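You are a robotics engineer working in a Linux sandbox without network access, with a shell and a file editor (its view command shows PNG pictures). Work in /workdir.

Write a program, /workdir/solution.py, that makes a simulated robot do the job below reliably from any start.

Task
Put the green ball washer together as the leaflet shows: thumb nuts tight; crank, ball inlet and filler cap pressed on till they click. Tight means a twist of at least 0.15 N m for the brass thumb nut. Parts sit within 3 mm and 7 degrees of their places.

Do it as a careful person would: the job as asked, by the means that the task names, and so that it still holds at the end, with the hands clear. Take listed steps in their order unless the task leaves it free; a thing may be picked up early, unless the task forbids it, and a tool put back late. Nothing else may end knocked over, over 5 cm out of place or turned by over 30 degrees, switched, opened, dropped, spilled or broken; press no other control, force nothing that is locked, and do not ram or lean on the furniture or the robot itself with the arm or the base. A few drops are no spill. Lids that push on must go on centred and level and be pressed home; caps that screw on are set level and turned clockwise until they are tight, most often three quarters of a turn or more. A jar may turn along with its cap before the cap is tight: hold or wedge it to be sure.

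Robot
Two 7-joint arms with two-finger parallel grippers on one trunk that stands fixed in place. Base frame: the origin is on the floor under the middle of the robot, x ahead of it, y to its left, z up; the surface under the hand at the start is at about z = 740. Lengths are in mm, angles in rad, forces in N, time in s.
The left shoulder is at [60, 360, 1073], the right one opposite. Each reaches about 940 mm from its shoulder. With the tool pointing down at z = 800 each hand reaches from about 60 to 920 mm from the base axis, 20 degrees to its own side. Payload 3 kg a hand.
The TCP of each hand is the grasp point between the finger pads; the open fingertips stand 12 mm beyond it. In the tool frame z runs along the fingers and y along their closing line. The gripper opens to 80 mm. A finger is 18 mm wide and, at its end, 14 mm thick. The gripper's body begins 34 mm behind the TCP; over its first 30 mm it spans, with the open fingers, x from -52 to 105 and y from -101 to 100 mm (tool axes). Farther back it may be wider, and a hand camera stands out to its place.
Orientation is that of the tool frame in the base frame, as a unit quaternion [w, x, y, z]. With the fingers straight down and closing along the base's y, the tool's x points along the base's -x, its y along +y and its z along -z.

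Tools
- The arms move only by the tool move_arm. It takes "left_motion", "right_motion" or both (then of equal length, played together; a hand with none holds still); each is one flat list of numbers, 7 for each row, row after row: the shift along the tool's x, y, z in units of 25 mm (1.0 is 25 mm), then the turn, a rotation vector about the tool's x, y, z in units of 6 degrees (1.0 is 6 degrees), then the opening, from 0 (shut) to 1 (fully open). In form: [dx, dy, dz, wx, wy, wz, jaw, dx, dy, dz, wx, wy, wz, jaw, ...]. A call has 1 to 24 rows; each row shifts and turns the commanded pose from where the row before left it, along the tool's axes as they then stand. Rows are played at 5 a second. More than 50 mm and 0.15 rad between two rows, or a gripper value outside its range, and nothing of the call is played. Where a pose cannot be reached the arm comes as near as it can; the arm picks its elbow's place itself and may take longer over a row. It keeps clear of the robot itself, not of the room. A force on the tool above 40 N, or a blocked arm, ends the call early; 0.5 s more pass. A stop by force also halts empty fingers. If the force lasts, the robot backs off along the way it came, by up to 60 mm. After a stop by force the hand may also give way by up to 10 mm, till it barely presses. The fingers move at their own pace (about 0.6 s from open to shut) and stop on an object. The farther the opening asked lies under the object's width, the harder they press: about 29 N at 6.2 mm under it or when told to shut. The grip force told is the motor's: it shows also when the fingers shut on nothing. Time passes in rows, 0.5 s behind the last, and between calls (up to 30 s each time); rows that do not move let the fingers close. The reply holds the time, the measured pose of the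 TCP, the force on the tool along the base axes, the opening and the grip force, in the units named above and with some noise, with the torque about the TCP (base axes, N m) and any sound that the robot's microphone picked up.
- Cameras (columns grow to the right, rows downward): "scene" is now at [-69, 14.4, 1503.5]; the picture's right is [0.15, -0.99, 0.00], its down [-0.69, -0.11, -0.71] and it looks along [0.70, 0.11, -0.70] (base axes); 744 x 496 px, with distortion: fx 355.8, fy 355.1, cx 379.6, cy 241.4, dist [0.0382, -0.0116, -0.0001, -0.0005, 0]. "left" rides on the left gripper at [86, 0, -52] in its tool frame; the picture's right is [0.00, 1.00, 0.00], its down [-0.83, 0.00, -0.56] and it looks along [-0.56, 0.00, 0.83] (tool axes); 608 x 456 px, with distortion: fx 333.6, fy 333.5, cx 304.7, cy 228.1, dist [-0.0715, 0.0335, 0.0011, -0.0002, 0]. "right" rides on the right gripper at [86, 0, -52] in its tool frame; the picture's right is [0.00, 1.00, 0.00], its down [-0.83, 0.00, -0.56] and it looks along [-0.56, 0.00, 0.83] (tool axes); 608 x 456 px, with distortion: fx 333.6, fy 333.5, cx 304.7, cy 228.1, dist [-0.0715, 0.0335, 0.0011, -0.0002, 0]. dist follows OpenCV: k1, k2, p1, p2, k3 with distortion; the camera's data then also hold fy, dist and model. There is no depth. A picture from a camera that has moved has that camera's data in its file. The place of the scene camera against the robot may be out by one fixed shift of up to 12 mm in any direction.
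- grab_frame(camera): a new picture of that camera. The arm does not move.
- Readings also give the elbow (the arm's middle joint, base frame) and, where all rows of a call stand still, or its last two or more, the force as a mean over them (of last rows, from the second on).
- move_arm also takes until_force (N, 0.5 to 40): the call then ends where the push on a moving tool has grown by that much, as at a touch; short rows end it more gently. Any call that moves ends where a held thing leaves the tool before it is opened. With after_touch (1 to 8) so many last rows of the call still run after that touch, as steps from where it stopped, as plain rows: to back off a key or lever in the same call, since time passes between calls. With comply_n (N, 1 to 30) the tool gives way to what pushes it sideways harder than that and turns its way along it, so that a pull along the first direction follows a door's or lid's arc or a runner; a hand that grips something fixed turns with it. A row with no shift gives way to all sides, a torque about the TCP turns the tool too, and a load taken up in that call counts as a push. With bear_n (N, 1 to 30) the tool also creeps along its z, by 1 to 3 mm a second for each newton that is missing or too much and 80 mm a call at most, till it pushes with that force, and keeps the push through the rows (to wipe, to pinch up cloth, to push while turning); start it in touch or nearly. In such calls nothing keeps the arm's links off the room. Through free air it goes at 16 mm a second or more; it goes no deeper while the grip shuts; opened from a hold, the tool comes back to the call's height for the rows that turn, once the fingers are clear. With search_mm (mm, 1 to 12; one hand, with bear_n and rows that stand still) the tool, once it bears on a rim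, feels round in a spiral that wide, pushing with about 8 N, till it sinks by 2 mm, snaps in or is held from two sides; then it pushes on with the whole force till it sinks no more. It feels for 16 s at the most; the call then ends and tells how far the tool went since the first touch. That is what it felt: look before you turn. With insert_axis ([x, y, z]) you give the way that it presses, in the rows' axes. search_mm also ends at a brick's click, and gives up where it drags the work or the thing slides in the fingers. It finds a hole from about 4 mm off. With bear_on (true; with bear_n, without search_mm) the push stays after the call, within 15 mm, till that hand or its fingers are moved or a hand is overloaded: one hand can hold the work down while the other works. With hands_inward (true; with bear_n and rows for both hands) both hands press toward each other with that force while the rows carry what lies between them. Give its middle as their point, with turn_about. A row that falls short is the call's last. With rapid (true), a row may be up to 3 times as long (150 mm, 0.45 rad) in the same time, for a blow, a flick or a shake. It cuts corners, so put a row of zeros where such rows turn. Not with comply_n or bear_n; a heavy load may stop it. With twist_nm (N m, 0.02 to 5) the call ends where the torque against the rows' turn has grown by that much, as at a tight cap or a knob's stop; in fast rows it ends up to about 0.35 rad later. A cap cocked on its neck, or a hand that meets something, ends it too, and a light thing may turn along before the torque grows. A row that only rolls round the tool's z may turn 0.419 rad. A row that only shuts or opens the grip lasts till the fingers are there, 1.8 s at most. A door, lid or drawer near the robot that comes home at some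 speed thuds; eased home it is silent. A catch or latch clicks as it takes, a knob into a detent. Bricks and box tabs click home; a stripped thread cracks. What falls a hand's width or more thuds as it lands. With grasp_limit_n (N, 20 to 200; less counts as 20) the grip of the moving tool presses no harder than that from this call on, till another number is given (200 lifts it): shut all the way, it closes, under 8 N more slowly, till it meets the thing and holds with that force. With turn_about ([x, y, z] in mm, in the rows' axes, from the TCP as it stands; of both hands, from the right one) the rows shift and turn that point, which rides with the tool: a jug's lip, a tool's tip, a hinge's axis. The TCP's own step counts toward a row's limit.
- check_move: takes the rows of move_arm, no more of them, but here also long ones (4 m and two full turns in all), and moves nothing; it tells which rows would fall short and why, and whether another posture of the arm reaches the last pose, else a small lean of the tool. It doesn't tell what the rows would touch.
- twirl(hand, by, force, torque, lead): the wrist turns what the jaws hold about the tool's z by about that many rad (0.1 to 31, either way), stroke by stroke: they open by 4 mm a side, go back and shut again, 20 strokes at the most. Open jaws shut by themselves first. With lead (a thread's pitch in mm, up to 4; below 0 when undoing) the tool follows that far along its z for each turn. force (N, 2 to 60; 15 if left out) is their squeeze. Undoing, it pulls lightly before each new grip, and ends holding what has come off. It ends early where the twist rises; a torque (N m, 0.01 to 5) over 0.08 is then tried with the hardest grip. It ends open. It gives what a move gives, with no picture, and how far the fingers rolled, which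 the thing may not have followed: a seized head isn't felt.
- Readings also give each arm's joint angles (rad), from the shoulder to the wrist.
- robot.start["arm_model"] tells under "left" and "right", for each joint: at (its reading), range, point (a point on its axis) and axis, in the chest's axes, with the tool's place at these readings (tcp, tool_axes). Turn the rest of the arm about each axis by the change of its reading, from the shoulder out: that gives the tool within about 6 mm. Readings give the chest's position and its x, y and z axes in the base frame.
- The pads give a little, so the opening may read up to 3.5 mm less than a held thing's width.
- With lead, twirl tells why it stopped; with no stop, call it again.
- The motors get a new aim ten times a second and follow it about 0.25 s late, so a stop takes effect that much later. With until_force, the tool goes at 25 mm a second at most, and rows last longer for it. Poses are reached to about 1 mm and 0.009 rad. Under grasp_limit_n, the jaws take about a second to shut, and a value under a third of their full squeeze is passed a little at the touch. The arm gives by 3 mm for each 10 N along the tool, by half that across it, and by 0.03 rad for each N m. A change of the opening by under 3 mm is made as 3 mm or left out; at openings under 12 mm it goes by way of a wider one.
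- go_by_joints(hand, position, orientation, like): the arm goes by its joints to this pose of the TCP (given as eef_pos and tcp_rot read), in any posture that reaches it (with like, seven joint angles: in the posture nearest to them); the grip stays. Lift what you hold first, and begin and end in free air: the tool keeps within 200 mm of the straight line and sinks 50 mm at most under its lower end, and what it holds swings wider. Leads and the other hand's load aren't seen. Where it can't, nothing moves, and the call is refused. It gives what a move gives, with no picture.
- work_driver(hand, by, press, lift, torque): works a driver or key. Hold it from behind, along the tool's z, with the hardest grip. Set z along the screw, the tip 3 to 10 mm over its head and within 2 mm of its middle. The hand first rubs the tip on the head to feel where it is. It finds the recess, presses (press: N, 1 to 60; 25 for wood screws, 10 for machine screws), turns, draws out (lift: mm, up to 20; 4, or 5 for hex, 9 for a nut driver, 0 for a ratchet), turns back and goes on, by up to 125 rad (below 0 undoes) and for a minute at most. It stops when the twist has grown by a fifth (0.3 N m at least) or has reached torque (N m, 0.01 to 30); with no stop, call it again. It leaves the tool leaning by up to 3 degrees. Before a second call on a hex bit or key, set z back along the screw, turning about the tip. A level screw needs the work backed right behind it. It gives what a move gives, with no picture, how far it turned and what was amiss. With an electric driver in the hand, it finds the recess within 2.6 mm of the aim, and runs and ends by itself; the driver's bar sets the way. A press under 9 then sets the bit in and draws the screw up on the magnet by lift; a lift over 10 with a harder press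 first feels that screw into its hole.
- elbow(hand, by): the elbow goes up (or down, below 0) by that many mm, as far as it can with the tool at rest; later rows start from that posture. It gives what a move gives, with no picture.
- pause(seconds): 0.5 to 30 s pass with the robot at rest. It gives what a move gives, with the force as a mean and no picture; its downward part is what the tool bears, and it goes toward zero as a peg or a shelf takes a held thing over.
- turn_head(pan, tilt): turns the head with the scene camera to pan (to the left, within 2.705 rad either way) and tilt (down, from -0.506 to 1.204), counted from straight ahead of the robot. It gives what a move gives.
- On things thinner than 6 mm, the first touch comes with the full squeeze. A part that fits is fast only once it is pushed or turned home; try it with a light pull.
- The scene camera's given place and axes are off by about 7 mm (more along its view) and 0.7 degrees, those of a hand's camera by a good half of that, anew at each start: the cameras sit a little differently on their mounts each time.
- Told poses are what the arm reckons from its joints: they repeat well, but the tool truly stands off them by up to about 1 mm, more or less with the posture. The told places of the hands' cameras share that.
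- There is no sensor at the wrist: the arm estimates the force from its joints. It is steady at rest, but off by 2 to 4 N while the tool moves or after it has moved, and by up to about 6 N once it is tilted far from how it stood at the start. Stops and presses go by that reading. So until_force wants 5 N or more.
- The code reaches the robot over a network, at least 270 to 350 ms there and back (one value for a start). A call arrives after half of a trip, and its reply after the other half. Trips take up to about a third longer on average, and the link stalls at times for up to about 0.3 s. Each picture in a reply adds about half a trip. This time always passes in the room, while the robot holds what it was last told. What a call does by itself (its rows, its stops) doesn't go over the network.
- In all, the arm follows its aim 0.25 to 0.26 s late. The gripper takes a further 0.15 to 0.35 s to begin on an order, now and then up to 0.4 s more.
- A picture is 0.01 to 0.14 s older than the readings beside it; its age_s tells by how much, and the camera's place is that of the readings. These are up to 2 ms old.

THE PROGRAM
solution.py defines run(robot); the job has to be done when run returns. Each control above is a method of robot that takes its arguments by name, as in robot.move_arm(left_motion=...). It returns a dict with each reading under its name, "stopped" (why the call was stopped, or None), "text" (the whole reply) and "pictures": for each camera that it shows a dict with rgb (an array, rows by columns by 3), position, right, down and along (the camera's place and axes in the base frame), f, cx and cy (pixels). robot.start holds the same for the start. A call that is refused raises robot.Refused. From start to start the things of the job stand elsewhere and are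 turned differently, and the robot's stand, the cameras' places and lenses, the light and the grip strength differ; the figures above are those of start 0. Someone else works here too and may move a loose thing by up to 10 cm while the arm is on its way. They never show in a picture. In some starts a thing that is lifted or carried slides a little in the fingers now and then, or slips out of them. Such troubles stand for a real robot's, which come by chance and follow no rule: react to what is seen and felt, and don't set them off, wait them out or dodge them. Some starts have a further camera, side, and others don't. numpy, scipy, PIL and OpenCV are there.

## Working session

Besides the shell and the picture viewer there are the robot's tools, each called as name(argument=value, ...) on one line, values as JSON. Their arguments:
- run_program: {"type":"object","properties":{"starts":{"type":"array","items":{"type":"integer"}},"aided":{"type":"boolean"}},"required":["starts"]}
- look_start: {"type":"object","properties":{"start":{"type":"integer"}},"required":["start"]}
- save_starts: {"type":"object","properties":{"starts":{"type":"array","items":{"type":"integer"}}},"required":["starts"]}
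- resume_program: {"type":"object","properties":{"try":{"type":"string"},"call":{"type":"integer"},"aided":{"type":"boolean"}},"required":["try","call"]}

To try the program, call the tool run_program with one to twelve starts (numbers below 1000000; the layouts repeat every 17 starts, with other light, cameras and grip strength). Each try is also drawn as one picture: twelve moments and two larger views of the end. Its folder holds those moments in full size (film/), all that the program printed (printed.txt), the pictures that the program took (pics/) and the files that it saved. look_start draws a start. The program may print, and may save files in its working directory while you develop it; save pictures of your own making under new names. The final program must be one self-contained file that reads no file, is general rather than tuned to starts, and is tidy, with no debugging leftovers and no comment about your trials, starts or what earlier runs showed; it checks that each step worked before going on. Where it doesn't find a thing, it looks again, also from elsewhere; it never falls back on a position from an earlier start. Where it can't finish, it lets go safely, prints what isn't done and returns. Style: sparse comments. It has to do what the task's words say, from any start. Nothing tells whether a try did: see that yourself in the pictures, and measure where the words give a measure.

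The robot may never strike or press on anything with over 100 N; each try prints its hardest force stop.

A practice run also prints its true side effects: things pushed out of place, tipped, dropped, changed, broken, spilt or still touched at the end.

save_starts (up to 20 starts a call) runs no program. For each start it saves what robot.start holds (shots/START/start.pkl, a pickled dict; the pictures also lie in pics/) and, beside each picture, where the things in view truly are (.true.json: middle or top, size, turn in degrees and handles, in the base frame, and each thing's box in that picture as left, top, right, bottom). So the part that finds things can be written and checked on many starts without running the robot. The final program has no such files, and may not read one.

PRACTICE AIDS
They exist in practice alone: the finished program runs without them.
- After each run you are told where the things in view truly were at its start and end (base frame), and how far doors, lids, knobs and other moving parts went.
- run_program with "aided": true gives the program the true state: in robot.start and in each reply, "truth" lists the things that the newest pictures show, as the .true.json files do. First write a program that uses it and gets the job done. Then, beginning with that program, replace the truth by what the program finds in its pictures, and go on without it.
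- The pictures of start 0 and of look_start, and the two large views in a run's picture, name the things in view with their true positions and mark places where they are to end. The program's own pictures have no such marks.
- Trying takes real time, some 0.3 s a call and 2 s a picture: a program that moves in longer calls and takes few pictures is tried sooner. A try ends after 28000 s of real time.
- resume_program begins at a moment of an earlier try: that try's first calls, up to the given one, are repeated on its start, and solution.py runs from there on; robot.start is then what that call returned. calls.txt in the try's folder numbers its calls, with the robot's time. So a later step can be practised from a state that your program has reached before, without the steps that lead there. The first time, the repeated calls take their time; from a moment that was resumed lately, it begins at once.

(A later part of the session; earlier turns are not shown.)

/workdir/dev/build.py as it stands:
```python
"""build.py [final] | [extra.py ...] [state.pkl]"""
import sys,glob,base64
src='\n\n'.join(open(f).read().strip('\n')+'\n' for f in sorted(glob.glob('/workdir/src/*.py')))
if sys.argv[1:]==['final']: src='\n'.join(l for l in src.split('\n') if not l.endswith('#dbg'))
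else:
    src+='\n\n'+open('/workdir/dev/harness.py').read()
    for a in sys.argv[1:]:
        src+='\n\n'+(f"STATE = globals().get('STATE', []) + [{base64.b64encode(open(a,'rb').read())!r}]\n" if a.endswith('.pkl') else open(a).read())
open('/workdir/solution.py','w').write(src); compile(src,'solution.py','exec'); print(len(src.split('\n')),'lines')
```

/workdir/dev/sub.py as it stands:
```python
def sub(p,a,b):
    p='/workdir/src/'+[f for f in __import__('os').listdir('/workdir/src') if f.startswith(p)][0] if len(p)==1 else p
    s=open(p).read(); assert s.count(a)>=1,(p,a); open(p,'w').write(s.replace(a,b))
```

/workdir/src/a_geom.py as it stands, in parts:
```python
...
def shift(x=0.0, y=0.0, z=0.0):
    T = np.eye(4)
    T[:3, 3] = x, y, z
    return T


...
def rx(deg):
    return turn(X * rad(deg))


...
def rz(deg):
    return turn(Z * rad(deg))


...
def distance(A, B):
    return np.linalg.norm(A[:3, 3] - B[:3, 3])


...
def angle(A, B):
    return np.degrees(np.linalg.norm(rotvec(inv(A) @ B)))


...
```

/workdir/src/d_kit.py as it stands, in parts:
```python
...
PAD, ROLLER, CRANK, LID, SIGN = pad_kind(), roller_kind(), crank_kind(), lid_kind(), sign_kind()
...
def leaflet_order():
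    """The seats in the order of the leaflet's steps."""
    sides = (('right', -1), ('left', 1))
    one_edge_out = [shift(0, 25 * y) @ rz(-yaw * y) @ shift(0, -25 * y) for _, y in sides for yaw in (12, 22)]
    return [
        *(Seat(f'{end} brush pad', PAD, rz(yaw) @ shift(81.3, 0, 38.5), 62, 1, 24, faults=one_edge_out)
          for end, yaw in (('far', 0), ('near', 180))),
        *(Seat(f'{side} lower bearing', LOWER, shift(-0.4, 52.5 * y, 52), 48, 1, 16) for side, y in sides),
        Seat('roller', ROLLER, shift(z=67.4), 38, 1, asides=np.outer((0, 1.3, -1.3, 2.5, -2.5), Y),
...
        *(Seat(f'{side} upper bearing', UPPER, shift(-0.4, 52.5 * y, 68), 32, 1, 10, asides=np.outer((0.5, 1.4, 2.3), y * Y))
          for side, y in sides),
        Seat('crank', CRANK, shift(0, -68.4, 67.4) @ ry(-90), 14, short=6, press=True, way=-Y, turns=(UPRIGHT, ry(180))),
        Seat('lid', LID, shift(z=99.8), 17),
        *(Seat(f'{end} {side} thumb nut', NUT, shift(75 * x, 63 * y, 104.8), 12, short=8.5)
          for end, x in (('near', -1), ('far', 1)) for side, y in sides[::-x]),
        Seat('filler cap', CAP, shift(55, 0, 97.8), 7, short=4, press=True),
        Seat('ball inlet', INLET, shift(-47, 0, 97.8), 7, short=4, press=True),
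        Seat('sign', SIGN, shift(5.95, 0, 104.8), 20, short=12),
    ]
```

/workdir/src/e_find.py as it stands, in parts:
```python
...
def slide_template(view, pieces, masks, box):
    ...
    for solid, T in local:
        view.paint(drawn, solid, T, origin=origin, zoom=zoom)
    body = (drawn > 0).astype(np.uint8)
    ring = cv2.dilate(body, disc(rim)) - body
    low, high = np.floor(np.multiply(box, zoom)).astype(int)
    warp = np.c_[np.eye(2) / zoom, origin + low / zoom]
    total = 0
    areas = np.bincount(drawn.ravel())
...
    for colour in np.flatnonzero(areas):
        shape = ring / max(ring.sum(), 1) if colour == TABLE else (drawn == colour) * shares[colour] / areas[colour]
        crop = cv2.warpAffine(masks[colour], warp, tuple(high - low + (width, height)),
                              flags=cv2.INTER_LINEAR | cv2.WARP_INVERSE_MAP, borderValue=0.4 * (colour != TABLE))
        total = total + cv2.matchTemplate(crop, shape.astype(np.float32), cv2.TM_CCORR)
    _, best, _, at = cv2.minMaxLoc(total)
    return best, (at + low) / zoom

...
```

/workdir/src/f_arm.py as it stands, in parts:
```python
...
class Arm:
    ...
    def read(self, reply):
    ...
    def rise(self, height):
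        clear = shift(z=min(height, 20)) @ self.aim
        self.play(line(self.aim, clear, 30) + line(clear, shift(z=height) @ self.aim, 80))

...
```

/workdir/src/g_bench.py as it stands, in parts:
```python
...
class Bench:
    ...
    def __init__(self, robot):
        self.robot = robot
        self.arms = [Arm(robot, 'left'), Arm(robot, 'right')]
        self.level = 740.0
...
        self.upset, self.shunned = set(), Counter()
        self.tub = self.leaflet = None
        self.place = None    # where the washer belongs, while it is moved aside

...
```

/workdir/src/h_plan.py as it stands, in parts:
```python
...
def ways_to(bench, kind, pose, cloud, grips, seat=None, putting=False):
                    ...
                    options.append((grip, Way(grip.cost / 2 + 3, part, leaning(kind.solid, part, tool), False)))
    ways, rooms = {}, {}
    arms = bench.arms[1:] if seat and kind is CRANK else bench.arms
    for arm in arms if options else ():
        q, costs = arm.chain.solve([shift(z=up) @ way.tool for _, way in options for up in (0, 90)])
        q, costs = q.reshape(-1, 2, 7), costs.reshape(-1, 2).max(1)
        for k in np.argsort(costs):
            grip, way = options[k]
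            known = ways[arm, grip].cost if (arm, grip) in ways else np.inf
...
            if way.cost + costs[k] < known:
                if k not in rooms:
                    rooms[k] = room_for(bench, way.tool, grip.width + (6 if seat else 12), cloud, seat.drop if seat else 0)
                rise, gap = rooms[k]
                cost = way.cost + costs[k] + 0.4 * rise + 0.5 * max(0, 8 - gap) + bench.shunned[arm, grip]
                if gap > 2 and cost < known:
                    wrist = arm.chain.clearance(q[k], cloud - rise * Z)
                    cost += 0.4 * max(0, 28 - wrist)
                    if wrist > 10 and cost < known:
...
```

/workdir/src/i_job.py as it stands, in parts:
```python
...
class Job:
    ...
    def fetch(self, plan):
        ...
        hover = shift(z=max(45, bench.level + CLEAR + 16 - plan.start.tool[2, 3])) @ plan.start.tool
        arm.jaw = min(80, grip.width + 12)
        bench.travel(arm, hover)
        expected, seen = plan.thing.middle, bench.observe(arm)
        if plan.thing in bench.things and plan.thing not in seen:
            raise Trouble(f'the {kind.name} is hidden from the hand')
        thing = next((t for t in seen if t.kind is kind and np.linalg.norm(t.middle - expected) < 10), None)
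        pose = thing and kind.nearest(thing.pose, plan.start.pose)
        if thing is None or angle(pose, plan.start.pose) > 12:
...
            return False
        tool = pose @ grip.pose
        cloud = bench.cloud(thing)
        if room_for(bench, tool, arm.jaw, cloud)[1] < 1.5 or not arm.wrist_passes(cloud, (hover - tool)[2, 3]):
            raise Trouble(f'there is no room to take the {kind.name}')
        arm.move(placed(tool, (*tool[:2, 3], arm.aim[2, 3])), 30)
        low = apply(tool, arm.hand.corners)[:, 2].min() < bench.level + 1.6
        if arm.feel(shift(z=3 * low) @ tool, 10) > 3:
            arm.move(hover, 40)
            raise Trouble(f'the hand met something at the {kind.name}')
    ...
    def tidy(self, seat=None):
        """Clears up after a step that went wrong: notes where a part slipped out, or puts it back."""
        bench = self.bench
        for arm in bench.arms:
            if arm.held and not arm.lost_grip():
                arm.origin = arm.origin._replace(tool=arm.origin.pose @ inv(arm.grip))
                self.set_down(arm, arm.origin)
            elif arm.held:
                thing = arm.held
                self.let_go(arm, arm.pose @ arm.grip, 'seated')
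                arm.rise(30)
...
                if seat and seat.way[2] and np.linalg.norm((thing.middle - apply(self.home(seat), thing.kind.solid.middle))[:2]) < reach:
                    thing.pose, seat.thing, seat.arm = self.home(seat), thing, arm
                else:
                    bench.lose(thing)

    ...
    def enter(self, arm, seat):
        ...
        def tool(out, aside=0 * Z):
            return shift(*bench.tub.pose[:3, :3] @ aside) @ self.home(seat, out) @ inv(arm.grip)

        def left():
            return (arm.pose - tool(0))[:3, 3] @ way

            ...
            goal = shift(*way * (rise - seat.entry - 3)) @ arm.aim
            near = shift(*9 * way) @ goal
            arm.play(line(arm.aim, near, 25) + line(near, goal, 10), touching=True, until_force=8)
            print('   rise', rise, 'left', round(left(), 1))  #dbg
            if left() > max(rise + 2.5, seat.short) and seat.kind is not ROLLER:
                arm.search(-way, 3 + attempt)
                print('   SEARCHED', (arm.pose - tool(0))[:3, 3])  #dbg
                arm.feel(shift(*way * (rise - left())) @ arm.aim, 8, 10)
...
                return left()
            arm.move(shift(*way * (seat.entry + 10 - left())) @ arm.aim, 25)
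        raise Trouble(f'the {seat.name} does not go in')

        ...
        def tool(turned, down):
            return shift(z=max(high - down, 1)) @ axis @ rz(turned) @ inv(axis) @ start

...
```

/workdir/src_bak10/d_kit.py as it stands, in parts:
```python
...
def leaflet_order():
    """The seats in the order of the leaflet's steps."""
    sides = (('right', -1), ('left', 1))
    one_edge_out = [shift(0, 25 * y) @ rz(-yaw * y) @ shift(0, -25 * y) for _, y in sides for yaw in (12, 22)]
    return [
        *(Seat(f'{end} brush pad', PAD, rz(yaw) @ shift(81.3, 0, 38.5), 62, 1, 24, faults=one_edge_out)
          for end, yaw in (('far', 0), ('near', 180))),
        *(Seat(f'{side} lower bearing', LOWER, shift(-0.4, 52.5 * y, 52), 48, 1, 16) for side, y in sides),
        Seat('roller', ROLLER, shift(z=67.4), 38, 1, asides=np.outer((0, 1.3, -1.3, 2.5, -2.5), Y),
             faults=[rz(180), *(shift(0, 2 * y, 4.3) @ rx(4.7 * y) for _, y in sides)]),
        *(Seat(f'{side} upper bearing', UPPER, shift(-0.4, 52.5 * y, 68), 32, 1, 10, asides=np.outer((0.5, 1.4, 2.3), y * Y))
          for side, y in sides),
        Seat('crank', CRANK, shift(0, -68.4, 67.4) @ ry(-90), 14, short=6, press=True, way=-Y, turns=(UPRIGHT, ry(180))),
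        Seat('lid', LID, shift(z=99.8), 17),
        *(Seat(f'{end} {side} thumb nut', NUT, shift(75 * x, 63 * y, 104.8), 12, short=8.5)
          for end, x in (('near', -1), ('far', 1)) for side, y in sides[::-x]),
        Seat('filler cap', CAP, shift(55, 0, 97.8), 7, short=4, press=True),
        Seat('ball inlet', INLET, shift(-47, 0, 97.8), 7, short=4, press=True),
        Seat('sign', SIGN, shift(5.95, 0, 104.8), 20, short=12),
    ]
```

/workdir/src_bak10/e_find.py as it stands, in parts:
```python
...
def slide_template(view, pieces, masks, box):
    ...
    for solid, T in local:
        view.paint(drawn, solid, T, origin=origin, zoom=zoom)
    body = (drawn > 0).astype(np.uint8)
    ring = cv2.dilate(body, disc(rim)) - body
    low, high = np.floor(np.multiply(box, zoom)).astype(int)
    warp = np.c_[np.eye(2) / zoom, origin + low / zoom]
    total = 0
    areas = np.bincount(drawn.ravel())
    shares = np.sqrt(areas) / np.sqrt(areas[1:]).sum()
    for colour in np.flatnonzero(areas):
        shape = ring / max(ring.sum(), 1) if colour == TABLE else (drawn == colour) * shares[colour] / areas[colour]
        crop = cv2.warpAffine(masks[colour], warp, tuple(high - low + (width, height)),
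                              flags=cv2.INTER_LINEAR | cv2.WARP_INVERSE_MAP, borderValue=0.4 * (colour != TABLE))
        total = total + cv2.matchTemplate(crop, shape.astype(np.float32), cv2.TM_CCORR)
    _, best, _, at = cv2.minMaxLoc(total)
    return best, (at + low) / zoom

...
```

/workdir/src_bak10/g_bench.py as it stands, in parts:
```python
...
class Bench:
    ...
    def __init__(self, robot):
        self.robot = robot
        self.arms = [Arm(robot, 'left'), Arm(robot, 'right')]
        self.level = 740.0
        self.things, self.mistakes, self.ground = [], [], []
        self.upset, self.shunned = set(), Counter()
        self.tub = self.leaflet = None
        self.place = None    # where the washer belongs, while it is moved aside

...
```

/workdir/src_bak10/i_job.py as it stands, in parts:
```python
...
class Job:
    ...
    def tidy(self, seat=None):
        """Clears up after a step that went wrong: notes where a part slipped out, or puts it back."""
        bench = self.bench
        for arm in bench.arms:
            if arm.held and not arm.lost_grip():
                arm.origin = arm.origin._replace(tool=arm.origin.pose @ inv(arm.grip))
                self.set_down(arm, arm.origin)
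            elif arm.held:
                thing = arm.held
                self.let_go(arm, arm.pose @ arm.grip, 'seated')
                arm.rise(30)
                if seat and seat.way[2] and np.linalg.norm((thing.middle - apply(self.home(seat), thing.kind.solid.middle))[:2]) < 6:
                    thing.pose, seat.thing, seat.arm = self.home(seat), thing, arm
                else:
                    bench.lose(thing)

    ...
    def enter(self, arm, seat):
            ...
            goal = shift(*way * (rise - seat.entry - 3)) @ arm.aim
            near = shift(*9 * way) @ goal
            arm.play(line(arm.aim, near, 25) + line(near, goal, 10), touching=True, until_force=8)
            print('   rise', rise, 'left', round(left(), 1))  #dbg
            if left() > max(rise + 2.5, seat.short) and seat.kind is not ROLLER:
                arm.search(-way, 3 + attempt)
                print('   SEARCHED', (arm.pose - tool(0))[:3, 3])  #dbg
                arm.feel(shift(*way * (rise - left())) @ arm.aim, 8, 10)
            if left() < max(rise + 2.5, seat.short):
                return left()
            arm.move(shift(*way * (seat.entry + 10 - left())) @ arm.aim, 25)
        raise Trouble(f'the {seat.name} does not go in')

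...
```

View /workdir/v/a.png

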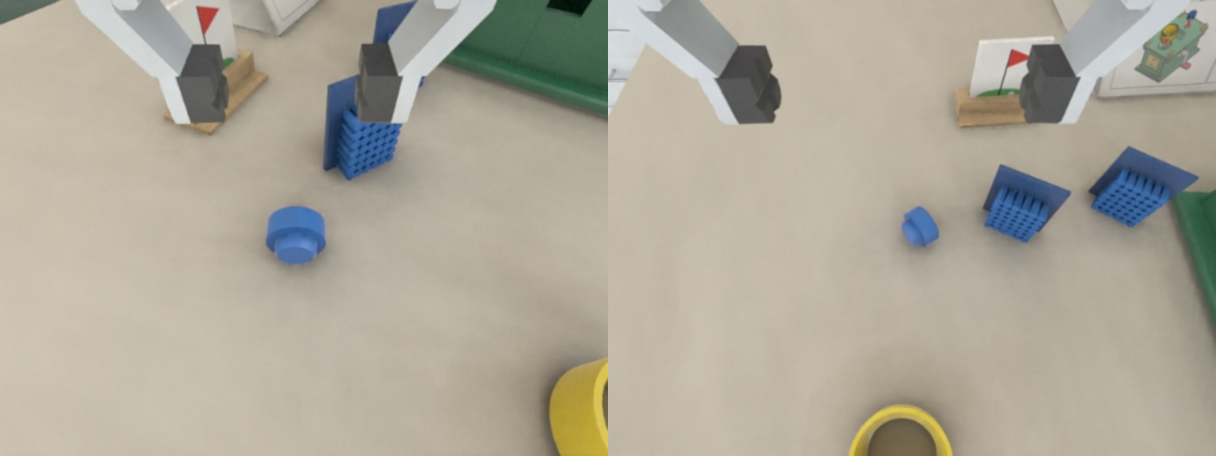

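```bash
cd /workdir; export OMP_NUM_THREADS=1 OPENBLAS_NUM_THREADS=1; python3 - <<'E'
exec(open('/workdir/dev/sub.py').read())
sub('g',"        self.things, self.mistakes, self.ground = [], [], []\n","        self.things, self.mistakes, self.ground, self.blind = [], [], [], []\n")
sub('h',"""            known = ways[arm, grip].cost if (arm, grip) in ways else np.inf
""","""            known = ways[arm, grip].cost if (arm, grip) in ways else np.inf
            costs[k] += 5 * sum(distance(T, way.tool) < 20 and angle(T, way.tool) < 25 for T in bench.blind)
""")
sub('i',"""        if thing is None or angle(pose, plan.start.pose) > 12:
            return False
""","""        if thing is None or angle(pose, plan.start.pose) > 12:
            bench.blind.append(plan.start.tool)
            return False
""")
sub('e',"shares = np.sqrt(areas) / np.sqrt(areas[1:]).sum()","shares = np.sqrt(areas) / max(np.sqrt(areas[1:]).sum(), 1)")
sub('i',"""            if left() < max(rise + 2.5, seat.short):
                return left()
""","""            beside = np.linalg.norm(np.cross((arm.pose - tool(0))[:3, 3], way)) > (8 if seat.kind is LID else 4.8)
            if left() < max(rise + 2.5, seat.short) and not beside:
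                return left()
""")
sub('d',"""             faults=[rz(180), *(shift(0, 2 * y, 4.3) @ rx(4.7 * y) for _, y in sides)]),""",
"""             faults=[rz(180), *(shift(0, aside * y, 4.3) @ rx(4.7 * y) for _, y in sides for aside in (2, 6, 10, 14))]),""")
sub('i',"[:2]) < 6:","[:2]) < reach:")
sub('i',"""                arm.rise(30)
                if seat and seat.way[2]""","""                arm.rise(30)
                reach = 16 if thing.kind is ROLLER else 6
                if seat and seat.way[2]""")
E
grep -n "faults" src/*.py | cut -c1-170; python3 dev/build.py; python3 dev/tp.py 2>&1 | tail -3 | cut -c1-200 & sleep 45; kill %1 2>/dev/null
```

```text
src/d_kit.py:83:    in turn, turns are the ways round in which it may sit and faults the ways it may sit wrongly.
src/d_kit.py:87:                 asides=(0 * Z,), turns=None, faults=()):
src/d_kit.py:90:        self.usual, self.turns, self.faults = pose, turns or kind.alike, faults
src/d_kit.py:182:        *(Seat(f'{end} brush pad', PAD, rz(yaw) @ shift(81.3, 0, 38.5), 62, 1, 24, faults=one_edge_out)
src/d_kit.py:186:             faults=[rz(180), *(shift(0, aside * y, 4.3) @ rx(4.7 * y) for _, y in sides for aside in (2, 6, 10, 14))]),
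src/i_job.py:274:                fits += [fit(bench.tub.pose @ seat.usual @ fault, 0.06) for fault in seat.faults]
src/i_job.py:279:                print('   seated', round(score, 2), P6(inv(self.home(seat) @ shift(*solid.middle)) @ pose @ shift(*solid.middle)), seat.fast, np.round([f
2489 lines
```

run_program(starts=[159,160,161,162,163,164,165,166,167,168,169,170])

```text
start 159: the program ran to its end; ended at 2388 s after 918 calls; force stops 4, the hardest at 44 N; side effects: none; picture: runs/039_start159/film.png
truly, at the start (base frame, mm): blue brush pad middle [849.0, 194.0, 770.0], turned -91.0 degrees; white lower bearing middle [763.0, -49.0, 748.0], turned -91.0 degrees; black upper bearing middle [784.0, -264.0, 756.0], turned -103.0 degrees; blue brush pad middle [809.0, 316.0, 770.0], turned -125.0 degrees; white lower bearing middle [657.0, -208.0, 748.0], turned -86.0 degrees; black upper bearing middle [713.0, -226.0, 756.0], turned -76.0 degrees; cream brush roller middle [856.0, -138.0, 772.0], turned -24.0 degrees; green washer lid middle [660.0, 244.0, 752.0], turned -92.0 degrees; white flag sign middle [903.0, 339.0, 780.0], turned -112.0 degrees; red-handled crank middle [572.0, -109.0, 750.0], turned 26.0 degrees; brass thumb nut middle [671.0, -145.0, 746.0], turned -107.0 degrees; brass thumb nut middle [594.0, -308.0, 746.0], turned -81.0 degrees; brass thumb nut middle [545.0, -193.0, 746.0], turned -75.0 degrees; brass thumb nut middle [597.0, -182.0, 746.0], turned -92.0 degrees; yellow ball inlet middle [558.0, 384.0, 755.0], turned -66.0 degrees; blue filler cap middle [790.0, 428.0, 750.0], turned -67.0 degrees
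truly, at the end (base frame, mm): blue brush pad middle [797.0, 111.0, 809.0], turned -90.0 degrees; white lower bearing middle [723.0, 164.0, 800.0], turned 90.0 degrees; black upper bearing middle [722.0, 164.0, 824.0], turned -90.0 degrees; blue brush pad middle [647.0, 112.0, 809.0], turned 90.0 degrees; white lower bearing middle [721.0, 60.0, 800.0], turned -91.0 degrees; black upper bearing middle [744.0, 87.0, 759.0], turned -146.0 degrees; cream brush roller middle [722.0, 122.0, 807.0], turned -1.0 degrees; green washer lid middle [685.0, 293.0, 752.0], turned -94.0 degrees; white flag sign middle [903.0, 339.0, 780.0], turned -112.0 degrees; red-handled crank middle [619.0, -79.0, 750.0], turned -37.0 degrees; brass thumb nut middle [670.0, -145.0, 746.0], turned -109.0 degrees; brass thumb nut middle [594.0, -308.0, 746.0], turned -81.0 degrees; brass thumb nut middle [545.0, -193.0, 746.0], turned -75.0 degrees; brass thumb nut middle [597.0, -182.0, 746.0], turned -92.0 degrees; yellow ball inlet middle [558.0, 384.0, 755.0], turned -66.0 degrees; blue filler cap middle [790.0, 428.0, 750.0], turned -67.0 degrees
Not fitted ['crank', 'lid', 'near right thumb nut', 'near left thumb nut', 'far left thumb nut', 'far right thumb nut', 'filler cap', 'ball inlet', 'sign'] unsure []
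TROUBLES ['the upper bearing slipped out of the fingers', 'the upper bearing slipped out of the fingers', 'something is in the way', 'the crank does not click', 'something is in the way', 'something is in the way', 'something is in the way', 'something is in the way', 'something is in the way', 'something is in the way', 'something is in the way', 'something is in the way', 'something is in the way', 'something is in the way', 'something is in the way', 'the crank does not click', 'something is in the way', 'the crank does not click', 'the crank slipped out of the fingers', 'something is in the way', 'the crank does not click', 'the crank does not click', 'something is in the way', 'something is in the way', 'something is in the way', 'something is in the way'] {'STOPOVER': 5, 'SEARCHED': 2, 'SLID': 4, 'LOST': 4}
END calls 918 robot time 2388 real 3227 cpu 315

start 160: the program ran to its end; ended at 1305 s after 534 calls; force stops 0; side effects: none; picture: runs/039_start160/film.png
truly, at the start (base frame, mm): blue brush pad middle [846.0, 264.0, 770.0], turned -90.0 degrees; white lower bearing middle [741.0, 23.0, 748.0], turned -103.0 degrees; black upper bearing middle [722.0, -137.0, 756.0], turned -61.0 degrees; blue brush pad middle [849.0, 384.0, 770.0], turned -105.0 degrees; white lower bearing middle [781.0, -16.0, 748.0], turned -97.0 degrees; black upper bearing middle [660.0, -195.0, 756.0], turned -104.0 degrees; cream brush roller middle [796.0, -129.0, 772.0], turned 5.0 degrees; green washer lid middle [690.0, 332.0, 752.0], turned -92.0 degrees; white flag sign middle [848.0, 515.0, 780.0], turned -112.0 degrees; red-handled crank middle [607.0, 19.0, 750.0], turned 23.0 degrees; brass thumb nut middle [544.0, -106.0, 746.0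], turned -64.0 degrees; brass thumb nut middle [585.0, -216.0, 746.0], turned -107.0 degrees; brass thumb nut middle [630.0, -126.0, 746.0], turned -92.0 degrees; brass thumb nut middle [655.0, -84.0, 746.0], turned -128.0 degrees; yellow ball inlet middle [613.0, 467.0, 755.0], turned -107.0 degrees; blue filler cap middle [776.0, 477.0, 750.0], turned -115.0 degrees
truly, at the end (base frame, mm): cream brush roller middle [720.0, 140.0, 807.0], turned -180.0 degrees; green washer lid middle [720.0, 150.0, 852.0], turned -90.0 degrees; white flag sign middle [726.0, 150.0, 880.0], turned -90.0 degrees; red-handled crank middle [721.0, 55.0, 786.0], turned 9.0 degrees; brass thumb nut middle [645.0, 87.0, 851.0], turned -73.0 degrees; brass thumb nut middle [795.0, 87.0, 851.0], turned -102.0 degrees; brass thumb nut middle [645.0, 213.0, 851.0], turned -58.0 degrees; brass thumb nut middle [795.0, 213.0, 851.0], turned -134.0 degrees; yellow ball inlet middle [673.0, 150.0, 854.0], turned 177.0 degrees
Not fitted [] unsure []
TROUBLES ['the fingers missed the lower bearing', 'the ball inlet slipped out of the fingers', 'the ball inlet slipped out of the fingers'] {'STOPOVER': 4, 'SEARCHED': 2, 'SLID': 5, 'LOST': 1}
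END calls 534 robot time 1305 real 2298 cpu 135

start 161: the program ran to its end; ended at 1212 s after 556 calls; force stops 0; side effects: none; picture: runs/039_start161/film.png
truly, at the start (base frame, mm): blue brush pad middle [823.0, 195.0, 770.0], turned -88.0 degrees; white lower bearing middle [656.0, -65.0, 748.0], turned -60.0 degrees; black upper bearing middle [659.0, -242.0, 756.0], turned -85.0 degrees; blue brush pad middle [862.0, 250.0, 770.0], turned -86.0 degrees; white lower bearing middle [715.0, -166.0, 748.0], turned -103.0 degrees; black upper bearing middle [819.0, -300.0, 756.0], turned -112.0 degrees; cream brush roller middle [804.0, -168.0, 772.0], turned 13.0 degrees; green washer lid middle [662.0, 225.0, 752.0], turned -81.0 degrees; white flag sign middle [806.0, 405.0, 780.0], turned -89.0 degrees; red-handled crank middle [624.0, -140.0, 750.0], turned -15.0 degrees; brass thumb nut middle [562.0, -202.0, 746.0], turned -80.0 degrees; brass thumb nut middle [636.0, -308.0, 746.0], turned -112.0 degrees; brass thumb nut middle [549.0, -145.0, 746.0], turned -65.0 degrees; brass thumb nut middle [580.0, -281.0, 746.0], turned -119.0 degrees; yellow ball inlet middle [568.0, 401.0, 755.0], turned -112.0 degrees; blue filler cap middle [655.0, 367.0, 750.0], turned -83.0 degrees
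truly, at the end (base frame, mm): cream brush roller middle [719.0, 40.0, 807.0], turned 180.0 degrees; green washer lid middle [720.0, 49.0, 852.0], turned -90.0 degrees; white flag sign middle [726.0, 49.0, 880.0], turned -90.0 degrees; red-handled crank middle [719.0, -46.0, 786.0], turned 173.0 degrees; brass thumb nut middle [644.0, -13.0, 851.0], turned -84.0 degrees; brass thumb nut middle [794.0, -13.0, 851.0], turned -96.0 degrees; brass thumb nut middle [644.0, 113.0, 851.0], turned -65.0 degrees; brass thumb nut middle [794.0, 113.0, 851.0], turned -95.0 degrees; yellow ball inlet middle [673.0, 49.0, 854.0], turned -141.0 degrees; blue filler cap middle [775.0, 49.0, 848.0], turned -112.0 degrees
Not fitted [] unsure []
TROUBLES ['the fingers missed the lower bearing', 'the ball inlet slipped out of the fingers'] {'SEARCHED': 4, 'SLID': 2, 'LOST': 1}
END calls 556 robot time 1212 real 2390 cpu 64

start 162: the program ran to its end; ended at 1185 s after 528 calls; force stops 0; side effects: none; picture: runs/039_start162/film.png
truly, at the start (base frame, mm): blue brush pad middle [775.0, 277.0, 770.0], turned -115.0 degrees; white lower bearing middle [757.0, 32.0, 748.0], turned -125.0 degrees; black upper bearing middle [726.0, -139.0, 756.0], turned -76.0 degrees; blue brush pad middle [806.0, 361.0, 770.0], turned -91.0 degrees; white lower bearing middle [743.0, -32.0, 748.0], turned -123.0 degrees; black upper bearing middle [592.0, -172.0, 756.0], turned -58.0 degrees; cream brush roller middle [859.0, -30.0, 772.0], turned -7.0 degrees; green washer lid middle [625.0, 342.0, 752.0], turned -94.0 degrees; white flag sign middle [827.0, 498.0, 780.0], turned -86.0 degrees; red-handled crank middle [622.0, 1.0, 750.0], turned -4.0 degrees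; brass thumb nut middle [567.0, -88.0, 746.0], turned -91.0 degrees; brass thumb nut middle [632.0, -218.0, 746.0], turned -57.0 degrees; brass thumb nut middle [669.0, -89.0, 746.0], turned -88.0 degrees; brass thumb nut middle [592.0, -126.0, 746.0], turned -87.0 degrees; yellow ball inlet middle [629.0, 489.0, 755.0], turned -100.0 degrees; blue filler cap middle [730.0, 455.0, 750.0], turned -82.0 degrees
truly, at the end (base frame, mm): cream brush roller middle [720.0, 140.0, 807.0], turned -179.0 degrees; green washer lid middle [720.0, 151.0, 852.0], turned -89.0 degrees; white flag sign middle [727.0, 151.0, 880.0], turned -90.0 degrees; red-handled crank middle [721.0, 55.0, 786.0], turned 9.0 degrees; brass thumb nut middle [644.0, 213.0, 851.0], turned -79.0 degrees; brass thumb nut middle [795.0, 88.0, 851.0], turned -52.0 degrees; brass thumb nut middle [794.0, 214.0, 851.0], turned -97.0 degrees; brass thumb nut middle [645.0, 87.0, 851.0], turned -88.0 degrees; yellow ball inlet middle [673.0, 150.0, 854.0], turned -130.0 degrees; blue filler cap middle [775.0, 151.0, 848.0], turned -112.0 degrees
Not fitted [] unsure []
TROUBLES ['there is no room to take the roller', 'the fingers missed the crank'] {'STOPOVER': 2, 'SEARCHED': 1, 'PUSHED': 1, 'SLID': 6, 'LOST': 2}
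END calls 528 robot time 1185 real 2208 cpu 73

start 163: the program ran to its end; ended at 669 s after 255 calls; force stops 0; side effects: course roller does not stay where it was left; picture: runs/039_start163/film.png
truly, at the start (base frame, mm): blue brush pad middle [869.0, 178.0, 770.0], turned -109.0 degrees; white lower bearing middle [713.0, -72.0, 748.0], turned -99.0 degrees; black upper bearing middle [717.0, -235.0, 756.0], turned -98.0 degrees; blue brush pad middle [797.0, 330.0, 770.0], turned -70.0 degrees; white lower bearing middle [722.0, -184.0, 748.0], turned -118.0 degrees; black upper bearing middle [805.0, -315.0, 756.0], turned -92.0 degrees; cream brush roller middle [823.0, -200.0, 772.0], turned -35.0 degrees; green washer lid middle [624.0, 246.0, 752.0], turned -89.0 degrees; white flag sign middle [801.0, 419.0, 780.0], turned -65.0 degrees; red-handled crank middle [635.0, -118.0, 750.0], turned -13.0 degrees; brass thumb nut middle [533.0, -165.0, 746.0], turned -80.0 degrees; brass thumb nut middle [601.0, -292.0, 746.0], turned -76.0 degrees; brass thumb nut middle [667.0, -224.0, 746.0], turned -68.0 degrees; brass thumb nut middle [581.0, -226.0, 746.0], turned -72.0 degrees; yellow ball inlet middle [629.0, 391.0, 755.0], turned -69.0 degrees; blue filler cap middle [711.0, 358.0, 750.0], turned -79.0 degrees
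truly, at the end (base frame, mm): blue brush pad middle [636.0, 45.0, 809.0], turned 91.0 degrees; white lower bearing middle [710.0, 100.0, 800.0], turned -89.0 degrees; black upper bearing middle [717.0, -235.0, 756.0], turned -98.0 degrees; blue brush pad middle [786.0, 48.0, 809.0], turned -89.0 degrees; white lower bearing middle [712.0, -5.0, 800.0], turned -87.0 degrees; black upper bearing middle [805.0, -315.0, 756.0], turned -92.0 degrees; cream brush roller middle [715.0, 39.0, 805.0], turned 5.0 degrees; green washer lid middle [624.0, 246.0, 752.0], turned -89.0 degrees; white flag sign middle [801.0, 419.0, 780.0], turned -65.0 degrees; red-handled crank middle [635.0, -118.0, 750.0], turned -13.0 degrees; brass thumb nut middle [533.0, -165.0, 746.0], turned -80.0 degrees; brass thumb nut middle [601.0, -292.0, 746.0], turned -76.0 degrees; brass thumb nut middle [667.0, -224.0, 746.0], turned -68.0 degrees; brass thumb nut middle [581.0, -226.0, 746.0], turned -72.0 degrees; yellow ball inlet middle [629.0, 391.0, 755.0], turned -69.0 degrees; blue filler cap middle [711.0, 358.0, 750.0], turned -79.0 degrees
!! Stuck no roller was found
Not fitted ['roller', 'right upper bearing', 'left upper bearing', 'crank', 'lid', 'near right thumb nut', 'near left thumb nut', 'far left thumb nut', 'far right thumb nut', 'filler cap', 'ball inlet', 'sign'] unsure []
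TROUBLES ['the fingers missed the lower bearing', 'the roller does not sit right', 'no roller was found'] {'STOPOVER': 5, 'SEARCHED': 1, 'PUSHED': 1, 'LOST': 2}
END calls 255 robot time 669 real 1272 cpu 134

start 164: the program ran to its end; ended at 1290 s after 528 calls; force stops 0; side effects: none; picture: runs/039_start164/film.png
truly, at the start (base frame, mm): blue brush pad middle [824.0, 177.0, 770.0], turned -86.0 degrees; white lower bearing middle [824.0, -56.0, 748.0], turned -93.0 degrees; black upper bearing middle [660.0, -244.0, 756.0], turned -84.0 degrees; blue brush pad middle [874.0, 286.0, 770.0], turned -56.0 degrees; white lower bearing middle [644.0, -170.0, 748.0], turned -111.0 degrees; black upper bearing middle [778.0, -286.0, 756.0], turned -108.0 degrees; cream brush roller middle [815.0, -178.0, 772.0], turned -14.0 degrees; green washer lid middle [687.0, 215.0, 752.0], turned -87.0 degrees; white flag sign middle [825.0, 410.0, 780.0], turned -120.0 degrees; red-handled crank middle [638.0, -102.0, 750.0], turned -30.0 degrees; brass thumb nut middle [538.0, -83.0, 746.0], turned -89.0 degrees; brass thumb nut middle [595.0, -204.0, 746.0], turned -55.0 degrees; brass thumb nut middle [535.0, -147.0, 746.0], turned -86.0 degrees; brass thumb nut middle [636.0, -286.0, 746.0], turned -63.0 degrees; yellow ball inlet middle [573.0, 400.0, 755.0], turned -105.0 degrees; blue filler cap middle [648.0, 406.0, 750.0], turned -100.0 degrees
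truly, at the end (base frame, mm): blue brush pad middle [643.0, 50.0, 809.0], turned 90.0 degrees; cream brush roller middle [719.0, 40.0, 807.0], turned 180.0 degrees; green washer lid middle [718.0, 49.0, 852.0], turned -90.0 degrees; white flag sign middle [724.0, 50.0, 880.0], turned -91.0 degrees; red-handled crank middle [719.0, -45.0, 786.0], turned 175.0 degrees; brass thumb nut middle [643.0, -13.0, 851.0], turned -98.0 degrees; brass thumb nut middle [644.0, 113.0, 851.0], turned -40.0 degrees; brass thumb nut middle [794.0, 112.0, 851.0], turned -71.0 degrees; brass thumb nut middle [793.0, -14.0, 851.0], turned -52.0 degrees; yellow ball inlet middle [671.0, 50.0, 854.0], turned -135.0 degrees
Not fitted [] unsure []
TROUBLES ['the fingers missed the lower bearing'] {'STOPOVER': 2, 'SEARCHED': 4, 'SLID': 4, 'LOST': 2}
END calls 528 robot time 1290 real 2463 cpu 80

start 165: the program ran to its end; ended at 1278 s after 525 calls; force stops 0; side effects: none; picture: runs/039_start165/film.png
truly, at the start (base frame, mm): blue brush pad middle [888.0, 253.0, 770.0], turned -80.0 degrees; white lower bearing middle [857.0, 32.0, 748.0], turned -115.0 degrees; black upper bearing middle [715.0, -134.0, 756.0], turned -70.0 degrees; blue brush pad middle [829.0, 382.0, 770.0], turned -118.0 degrees; white lower bearing middle [760.0, 20.0, 748.0], turned -72.0 degrees; black upper bearing middle [684.0, -182.0, 756.0], turned -87.0 degrees; cream brush roller middle [822.0, -113.0, 772.0], turned -25.0 degrees; green washer lid middle [681.0, 335.0, 752.0], turned -91.0 degrees; white flag sign middle [799.0, 516.0, 780.0], turned -111.0 degrees; red-handled crank middle [598.0, -11.0, 750.0], turned -31.0 degrees; brass thumb nut middle [587.0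, -116.0, 746.0], turned -70.0 degrees; brass thumb nut middle [664.0, -235.0, 746.0], turned -112.0 degrees; brass thumb nut middle [650.0, -110.0, 746.0], turned -97.0 degrees; brass thumb nut middle [610.0, -177.0, 746.0], turned -110.0 degrees; yellow ball inlet middle [588.0, 467.0, 755.0], turned -94.0 degrees; blue filler cap middle [662.0, 449.0, 750.0], turned -109.0 degrees
truly, at the end (base frame, mm): cream brush roller middle [718.0, 143.0, 807.0], turned -179.0 degrees; green washer lid middle [719.0, 153.0, 852.0], turned -89.0 degrees; white flag sign middle [724.0, 153.0, 880.0], turned -89.0 degrees; red-handled crank middle [719.0, 58.0, 786.0], turned 143.0 degrees; brass thumb nut middle [643.0, 215.0, 851.0], turned -54.0 degrees; brass thumb nut middle [794.0, 91.0, 851.0], turned -96.0 degrees; brass thumb nut middle [793.0, 217.0, 851.0], turned -81.0 degrees; brass thumb nut middle [644.0, 89.0, 851.0], turned -112.0 degrees; yellow ball inlet middle [672.0, 153.0, 854.0], turned -123.0 degrees; blue filler cap middle [774.0, 154.0, 848.0], turned -139.0 degrees
Not fitted [] unsure []
TROUBLES [] {'STOPOVER': 3, 'SHOVE': 2, 'SEARCHED': 4, 'PUSHED': 1, 'SLID': 2}
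END calls 525 robot time 1278 real 2302 cpu 79

start 166: the program ran to its end; ended at 1666 s after 658 calls; force stops 0; side effects: none; picture: runs/039_start166/film.png
truly, at the start (base frame, mm): blue brush pad middle [882.0, 211.0, 770.0], turned -99.0 degrees; white lower bearing middle [704.0, -115.0, 748.0], turned -87.0 degrees; black upper bearing middle [709.0, -207.0, 756.0], turned -114.0 degrees; blue brush pad middle [792.0, 210.0, 770.0], turned -117.0 degrees; white lower bearing middle [713.0, -146.0, 748.0], turned -91.0 degrees; black upper bearing middle [696.0, -336.0, 756.0], turned -64.0 degrees; cream brush roller middle [823.0, -164.0, 772.0], turned 20.0 degrees; green washer lid middle [660.0, 219.0, 752.0], turned -85.0 degrees; white flag sign middle [795.0, 432.0, 780.0], turned -94.0 degrees; red-handled crank middle [629.0, -111.0, 750.0], turned 3.0 degrees; brass thumb nut middle [528.0, -158.0, 746.0], turned -87.0 degrees; brass thumb nut middle [568.0, -287.0, 746.0], turned -119.0 degrees; brass thumb nut middle [579.0, -191.0, 746.0], turned -77.0 degrees; brass thumb nut middle [639.0, -274.0, 746.0], turned -90.0 degrees; yellow ball inlet middle [721.0, 446.0, 755.0], turned -87.0 degrees; blue filler cap middle [809.0, 326.0, 750.0], turned -116.0 degrees
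truly, at the end (base frame, mm): cream brush roller middle [718.0, 40.0, 807.0], turned -180.0 degrees; green washer lid middle [718.0, 50.0, 852.0], turned -90.0 degrees; white flag sign middle [724.0, 50.0, 880.0], turned -90.0 degrees; red-handled crank middle [719.0, -45.0, 786.0], turned 4.0 degrees; brass thumb nut middle [643.0, 113.0, 851.0], turned -88.0 degrees; brass thumb nut middle [793.0, 113.0, 851.0], turned -96.0 degrees; brass thumb nut middle [643.0, -13.0, 851.0], turned -96.0 degrees; brass thumb nut middle [793.0, -13.0, 851.0], turned -96.0 degrees; yellow ball inlet middle [671.0, 50.0, 854.0], turned -126.0 degrees; blue filler cap middle [773.0, 50.0, 848.0], turned -132.0 degrees
Not fitted [] unsure []
TROUBLES ['the brush pad slipped out of the fingers', 'the brush pad slipped out of the fingers', 'the fingers missed the brush pad', 'the fingers missed the brush pad', 'the brush pad slipped out of the fingers', 'the thumb nut slipped out of the fingers'] {'STOPOVER': 15, 'SEARCHED': 1, 'SLID': 2, 'LOST': 7}
END calls 658 robot time 1665 real 2791 cpu 250

start 167: the program ran to its end; ended at 1163 s after 484 calls; force stops 0; side effects: none; picture: runs/039_start167/film.png
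truly, at the start (base frame, mm): blue brush pad middle [839.0, 268.0, 770.0], turned -106.0 degrees; white lower bearing middle [805.0, 45.0, 748.0], turned -58.0 degrees; black upper bearing middle [657.0, -136.0, 756.0], turned -115.0 degrees; blue brush pad middle [844.0, 435.0, 770.0], turned -107.0 degrees; white lower bearing middle [720.0, -83.0, 748.0], turned -102.0 degrees; black upper bearing middle [712.0, -158.0, 756.0], turned -89.0 degrees; cream brush roller middle [789.0, -107.0, 772.0], turned -4.0 degrees; green washer lid middle [698.0, 336.0, 752.0], turned -93.0 degrees; white flag sign middle [766.0, 505.0, 780.0], turned -105.0 degrees; red-handled crank middle [586.0, -46.0, 750.0], turned 1.0 degrees; brass thumb nut middle [657.0, -7.0, 746.0], turned -85.0 degrees; brass thumb nut middle [580.0, -118.0, 746.0], turned -69.0 degrees; brass thumb nut middle [662.0, -54.0, 746.0], turned -69.0 degrees; brass thumb nut middle [564.0, -182.0, 746.0], turned -61.0 degrees; yellow ball inlet middle [627.0, 514.0, 755.0], turned -71.0 degrees; blue filler cap middle [703.0, 455.0, 750.0], turned -89.0 degrees
truly, at the end (base frame, mm): blue brush pad middle [641.0, 152.0, 809.0], turned 90.0 degrees; white lower bearing middle [716.0, 205.0, 800.0], turned 90.0 degrees; black upper bearing middle [717.0, 100.0, 824.0], turned -89.0 degrees; blue brush pad middle [792.0, 152.0, 809.0], turned -89.0 degrees; white lower bearing middle [717.0, 99.0, 800.0], turned -90.0 degrees; black upper bearing middle [716.0, 204.0, 824.0], turned -90.0 degrees; cream brush roller middle [717.0, 142.0, 807.0], turned -180.0 degrees; green washer lid middle [717.0, 152.0, 852.0], turned -90.0 degrees; white flag sign middle [723.0, 153.0, 880.0], turned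 -90.0 degrees; red-handled crank middle [717.0, 57.0, 786.0], turned 172.0 degrees; brass thumb nut middle [792.0, 90.0, 851.0], turned -163.0 degrees; brass thumb nut middle [641.0, 215.0, 851.0], turned -55.0 degrees; brass thumb nut middle [791.0, 216.0, 851.0], turned -70.0 degrees; brass thumb nut middle [642.0, 89.0, 851.0], turned -70.0 degrees; yellow ball inlet middle [670.0, 153.0, 854.0], turned -101.0 degrees; blue filler cap middle [772.0, 152.0, 848.0], turned -90.0 degrees
Not fitted [] unsure []
TROUBLES ['the fingers missed the crank'] {'STOPOVER': 1, 'SEARCHED': 6, 'SLID': 4, 'LOST': 1}
END calls 484 robot time 1162 real 2242 cpu 66

start 168: the program ran to its end; ended at 1212 s after 504 calls; force stops 0; side effects: none; picture: runs/039_start168/film.png
truly, at the start (base frame, mm): blue brush pad middle [827.0, 184.0, 770.0], turned -62.0 degrees; white lower bearing middle [768.0, -56.0, 748.0], turned -104.0 degrees; black upper bearing middle [696.0, -224.0, 756.0], turned -88.0 degrees; blue brush pad middle [829.0, 299.0, 770.0], turned -99.0 degrees; white lower bearing middle [703.0, -112.0, 748.0], turned -80.0 degrees; black upper bearing middle [702.0, -279.0, 756.0], turned -95.0 degrees; cream brush roller middle [820.0, -184.0, 772.0], turned 9.0 degrees; green washer lid middle [675.0, 233.0, 752.0], turned -85.0 degrees; white flag sign middle [776.0, 416.0, 780.0], turned -81.0 degrees; red-handled crank middle [586.0, -125.0, 750.0], turned -31.0 degrees; brass thumb nut middle [593.0, -197.0, 746.0], turned -107.0 degrees; brass thumb nut middle [653.0, -323.0, 746.0], turned -124.0 degrees; brass thumb nut middle [673.0, -170.0, 746.0], turned -82.0 degrees; brass thumb nut middle [543.0, -277.0, 746.0],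 turned -78.0 degrees; yellow ball inlet middle [609.0, 376.0, 755.0], turned -51.0 degrees; blue filler cap middle [697.0, 385.0, 750.0], turned -57.0 degrees
truly, at the end (base frame, mm): blue brush pad middle [643.0, 50.0, 809.0], turned 91.0 degrees; cream brush roller middle [719.0, 40.0, 807.0], turned -180.0 degrees; green washer lid middle [719.0, 51.0, 852.0], turned -89.0 degrees; white flag sign middle [726.0, 51.0, 880.0], turned -89.0 degrees; red-handled crank middle [720.0, -45.0, 786.0], turned 163.0 degrees; brass thumb nut middle [644.0, -13.0, 851.0], turned -97.0 degrees; brass thumb nut middle [794.0, -12.0, 851.0], turned -97.0 degrees; brass thumb nut middle [643.0, 113.0, 851.0], turned -73.0 degrees; brass thumb nut middle [793.0, 114.0, 851.0], turned -51.0 degrees; yellow ball inlet middle [672.0, 50.0, 854.0], turned -80.0 degrees; wooden sign holder middle [776.0, 416.0, 750.0], turned -81.0 degrees
Not fitted [] unsure []
TROUBLES [] {'STOPOVER': 1, 'SEARCHED': 7, 'SLID': 3}
END calls 504 robot time 1212 real 2266 cpu 66

start 169: the program ran to its end; ended at 1208 s after 523 calls; force stops 0; side effects: none; picture: runs/039_start169/film.png
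truly, at the start (base frame, mm): blue brush pad middle [883.0, 207.0, 770.0], turned -96.0 degrees; white lower bearing middle [581.0, -15.0, 748.0], turned -92.0 degrees; black upper bearing middle [788.0, -134.0, 756.0], turned -67.0 degrees; blue brush pad middle [856.0, 280.0, 770.0], turned -112.0 degrees; white lower bearing middle [727.0, -140.0, 748.0], turned -69.0 degrees; black upper bearing middle [701.0, -281.0, 756.0], turned -59.0 degrees; cream brush roller middle [806.0, -245.0, 772.0], turned -18.0 degrees; green washer lid middle [698.0, 224.0, 752.0], turned -84.0 degrees; white flag sign middle [791.0, 390.0, 780.0], turned -59.0 degrees; red-handled crank middle [581.0, -86.0, 750.0], turned -24.0 degrees; brass thumb nut middle [652.0, -92.0, 746.0], turned -75.0 degrees; brass thumb nut middle [547.0, -173.0, 746.0], turned -84.0 degrees; brass thumb nut middle [602.0, -196.0, 746.0], turned -57.0 degrees; brass thumb nut middle [598.0, -286.0, 746.0], turned -57.0 degrees; yellow ball inlet middle [581.0, 404.0, 755.0], turned -92.0 degrees; blue filler cap middle [717.0, 429.0, 750.0], turned -91.0 degrees
truly, at the end (base frame, mm): cream brush roller middle [718.0, 39.0, 807.0], turned -180.0 degrees; green washer lid middle [717.0, 51.0, 852.0], turned -90.0 degrees; white flag sign middle [722.0, 51.0, 880.0], turned -90.0 degrees; red-handled crank middle [719.0, -46.0, 786.0], turned 1.0 degrees; brass thumb nut middle [792.0, 114.0, 851.0], turned -151.0 degrees; brass thumb nut middle [642.0, 113.0, 851.0], turned -49.0 degrees; brass thumb nut middle [643.0, -13.0, 851.0], turned -56.0 degrees; brass thumb nut middle [793.0, -12.0, 851.0], turned -51.0 degrees; yellow ball inlet middle [670.0, 51.0, 854.0], turned -122.0 degrees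; blue filler cap middle [772.0, 51.0, 848.0], turned -136.0 degrees
Not fitted [] unsure []
TROUBLES ['the thumb nut slipped out of the fingers'] {'SEARCHED': 2, 'SLID': 3}
END calls 523 robot time 1207 real 2350 cpu 63

start 170: the program ran to its end; ended at 1192 s after 492 calls; force stops 0; side effects: none; picture: runs/039_start170/film.png
truly, at the start (base frame, mm): blue brush pad middle [805.0, 197.0, 770.0], turned -88.0 degrees; white lower bearing middle [603.0, -77.0, 748.0], turned -86.0 degrees; black upper bearing middle [662.0, -227.0, 756.0], turned -66.0 degrees; blue brush pad middle [902.0, 277.0, 770.0], turned -55.0 degrees; white lower bearing middle [785.0, -58.0, 748.0], turned -89.0 degrees; black upper bearing middle [825.0, -309.0, 756.0], turned -58.0 degrees; cream brush roller middle [805.0, -166.0, 772.0], turned 13.0 degrees; green washer lid middle [643.0, 258.0, 752.0], turned -91.0 degrees; white flag sign middle [799.0, 402.0, 780.0], turned -87.0 degrees; red-handled crank middle [642.0, -143.0, 750.0], turned -14.0 degrees; brass thumb nut middle [541.0, -214.0, 746.0], turned -89.0 degrees; brass thumb nut middle [586.0, -249.0, 746.0], turned -84.0 degrees; brass thumb nut middle [563.0, -158.0, 746.0], turned -107.0 degrees; brass thumb nut middle [601.0, -208.0, 746.0], turned -95.0 degrees; yellow ball inlet middle [589.0, 419.0, 755.0], turned -69.0 degrees; blue filler cap middle [688.0, 404.0, 750.0], turned -56.0 degrees
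truly, at the end (base frame, mm): cream brush roller middle [719.0, 40.0, 807.0], turned 180.0 degrees; green washer lid middle [719.0, 50.0, 852.0], turned -89.0 degrees; white flag sign middle [724.0, 50.0, 880.0], turned -89.0 degrees; red-handled crank middle [718.0, -45.0, 786.0], turned 147.0 degrees; brass thumb nut middle [644.0, -13.0, 851.0], turned -100.0 degrees; brass thumb nut middle [794.0, -13.0, 851.0], turned -83.0 degrees; brass thumb nut middle [643.0, 113.0, 851.0], turned -115.0 degrees; brass thumb nut middle [793.0, 113.0, 851.0], turned -53.0 degrees; yellow ball inlet middle [672.0, 50.0, 854.0], turned -98.0 degrees; blue filler cap middle [774.0, 51.0, 848.0], turned -85.0 degrees
Not fitted [] unsure []
TROUBLES ['there is no room to take the lower bearing'] {'STOPOVER': 2, 'SEARCHED': 2}
END calls 492 robot time 1191 real 2219 cpu 64
```

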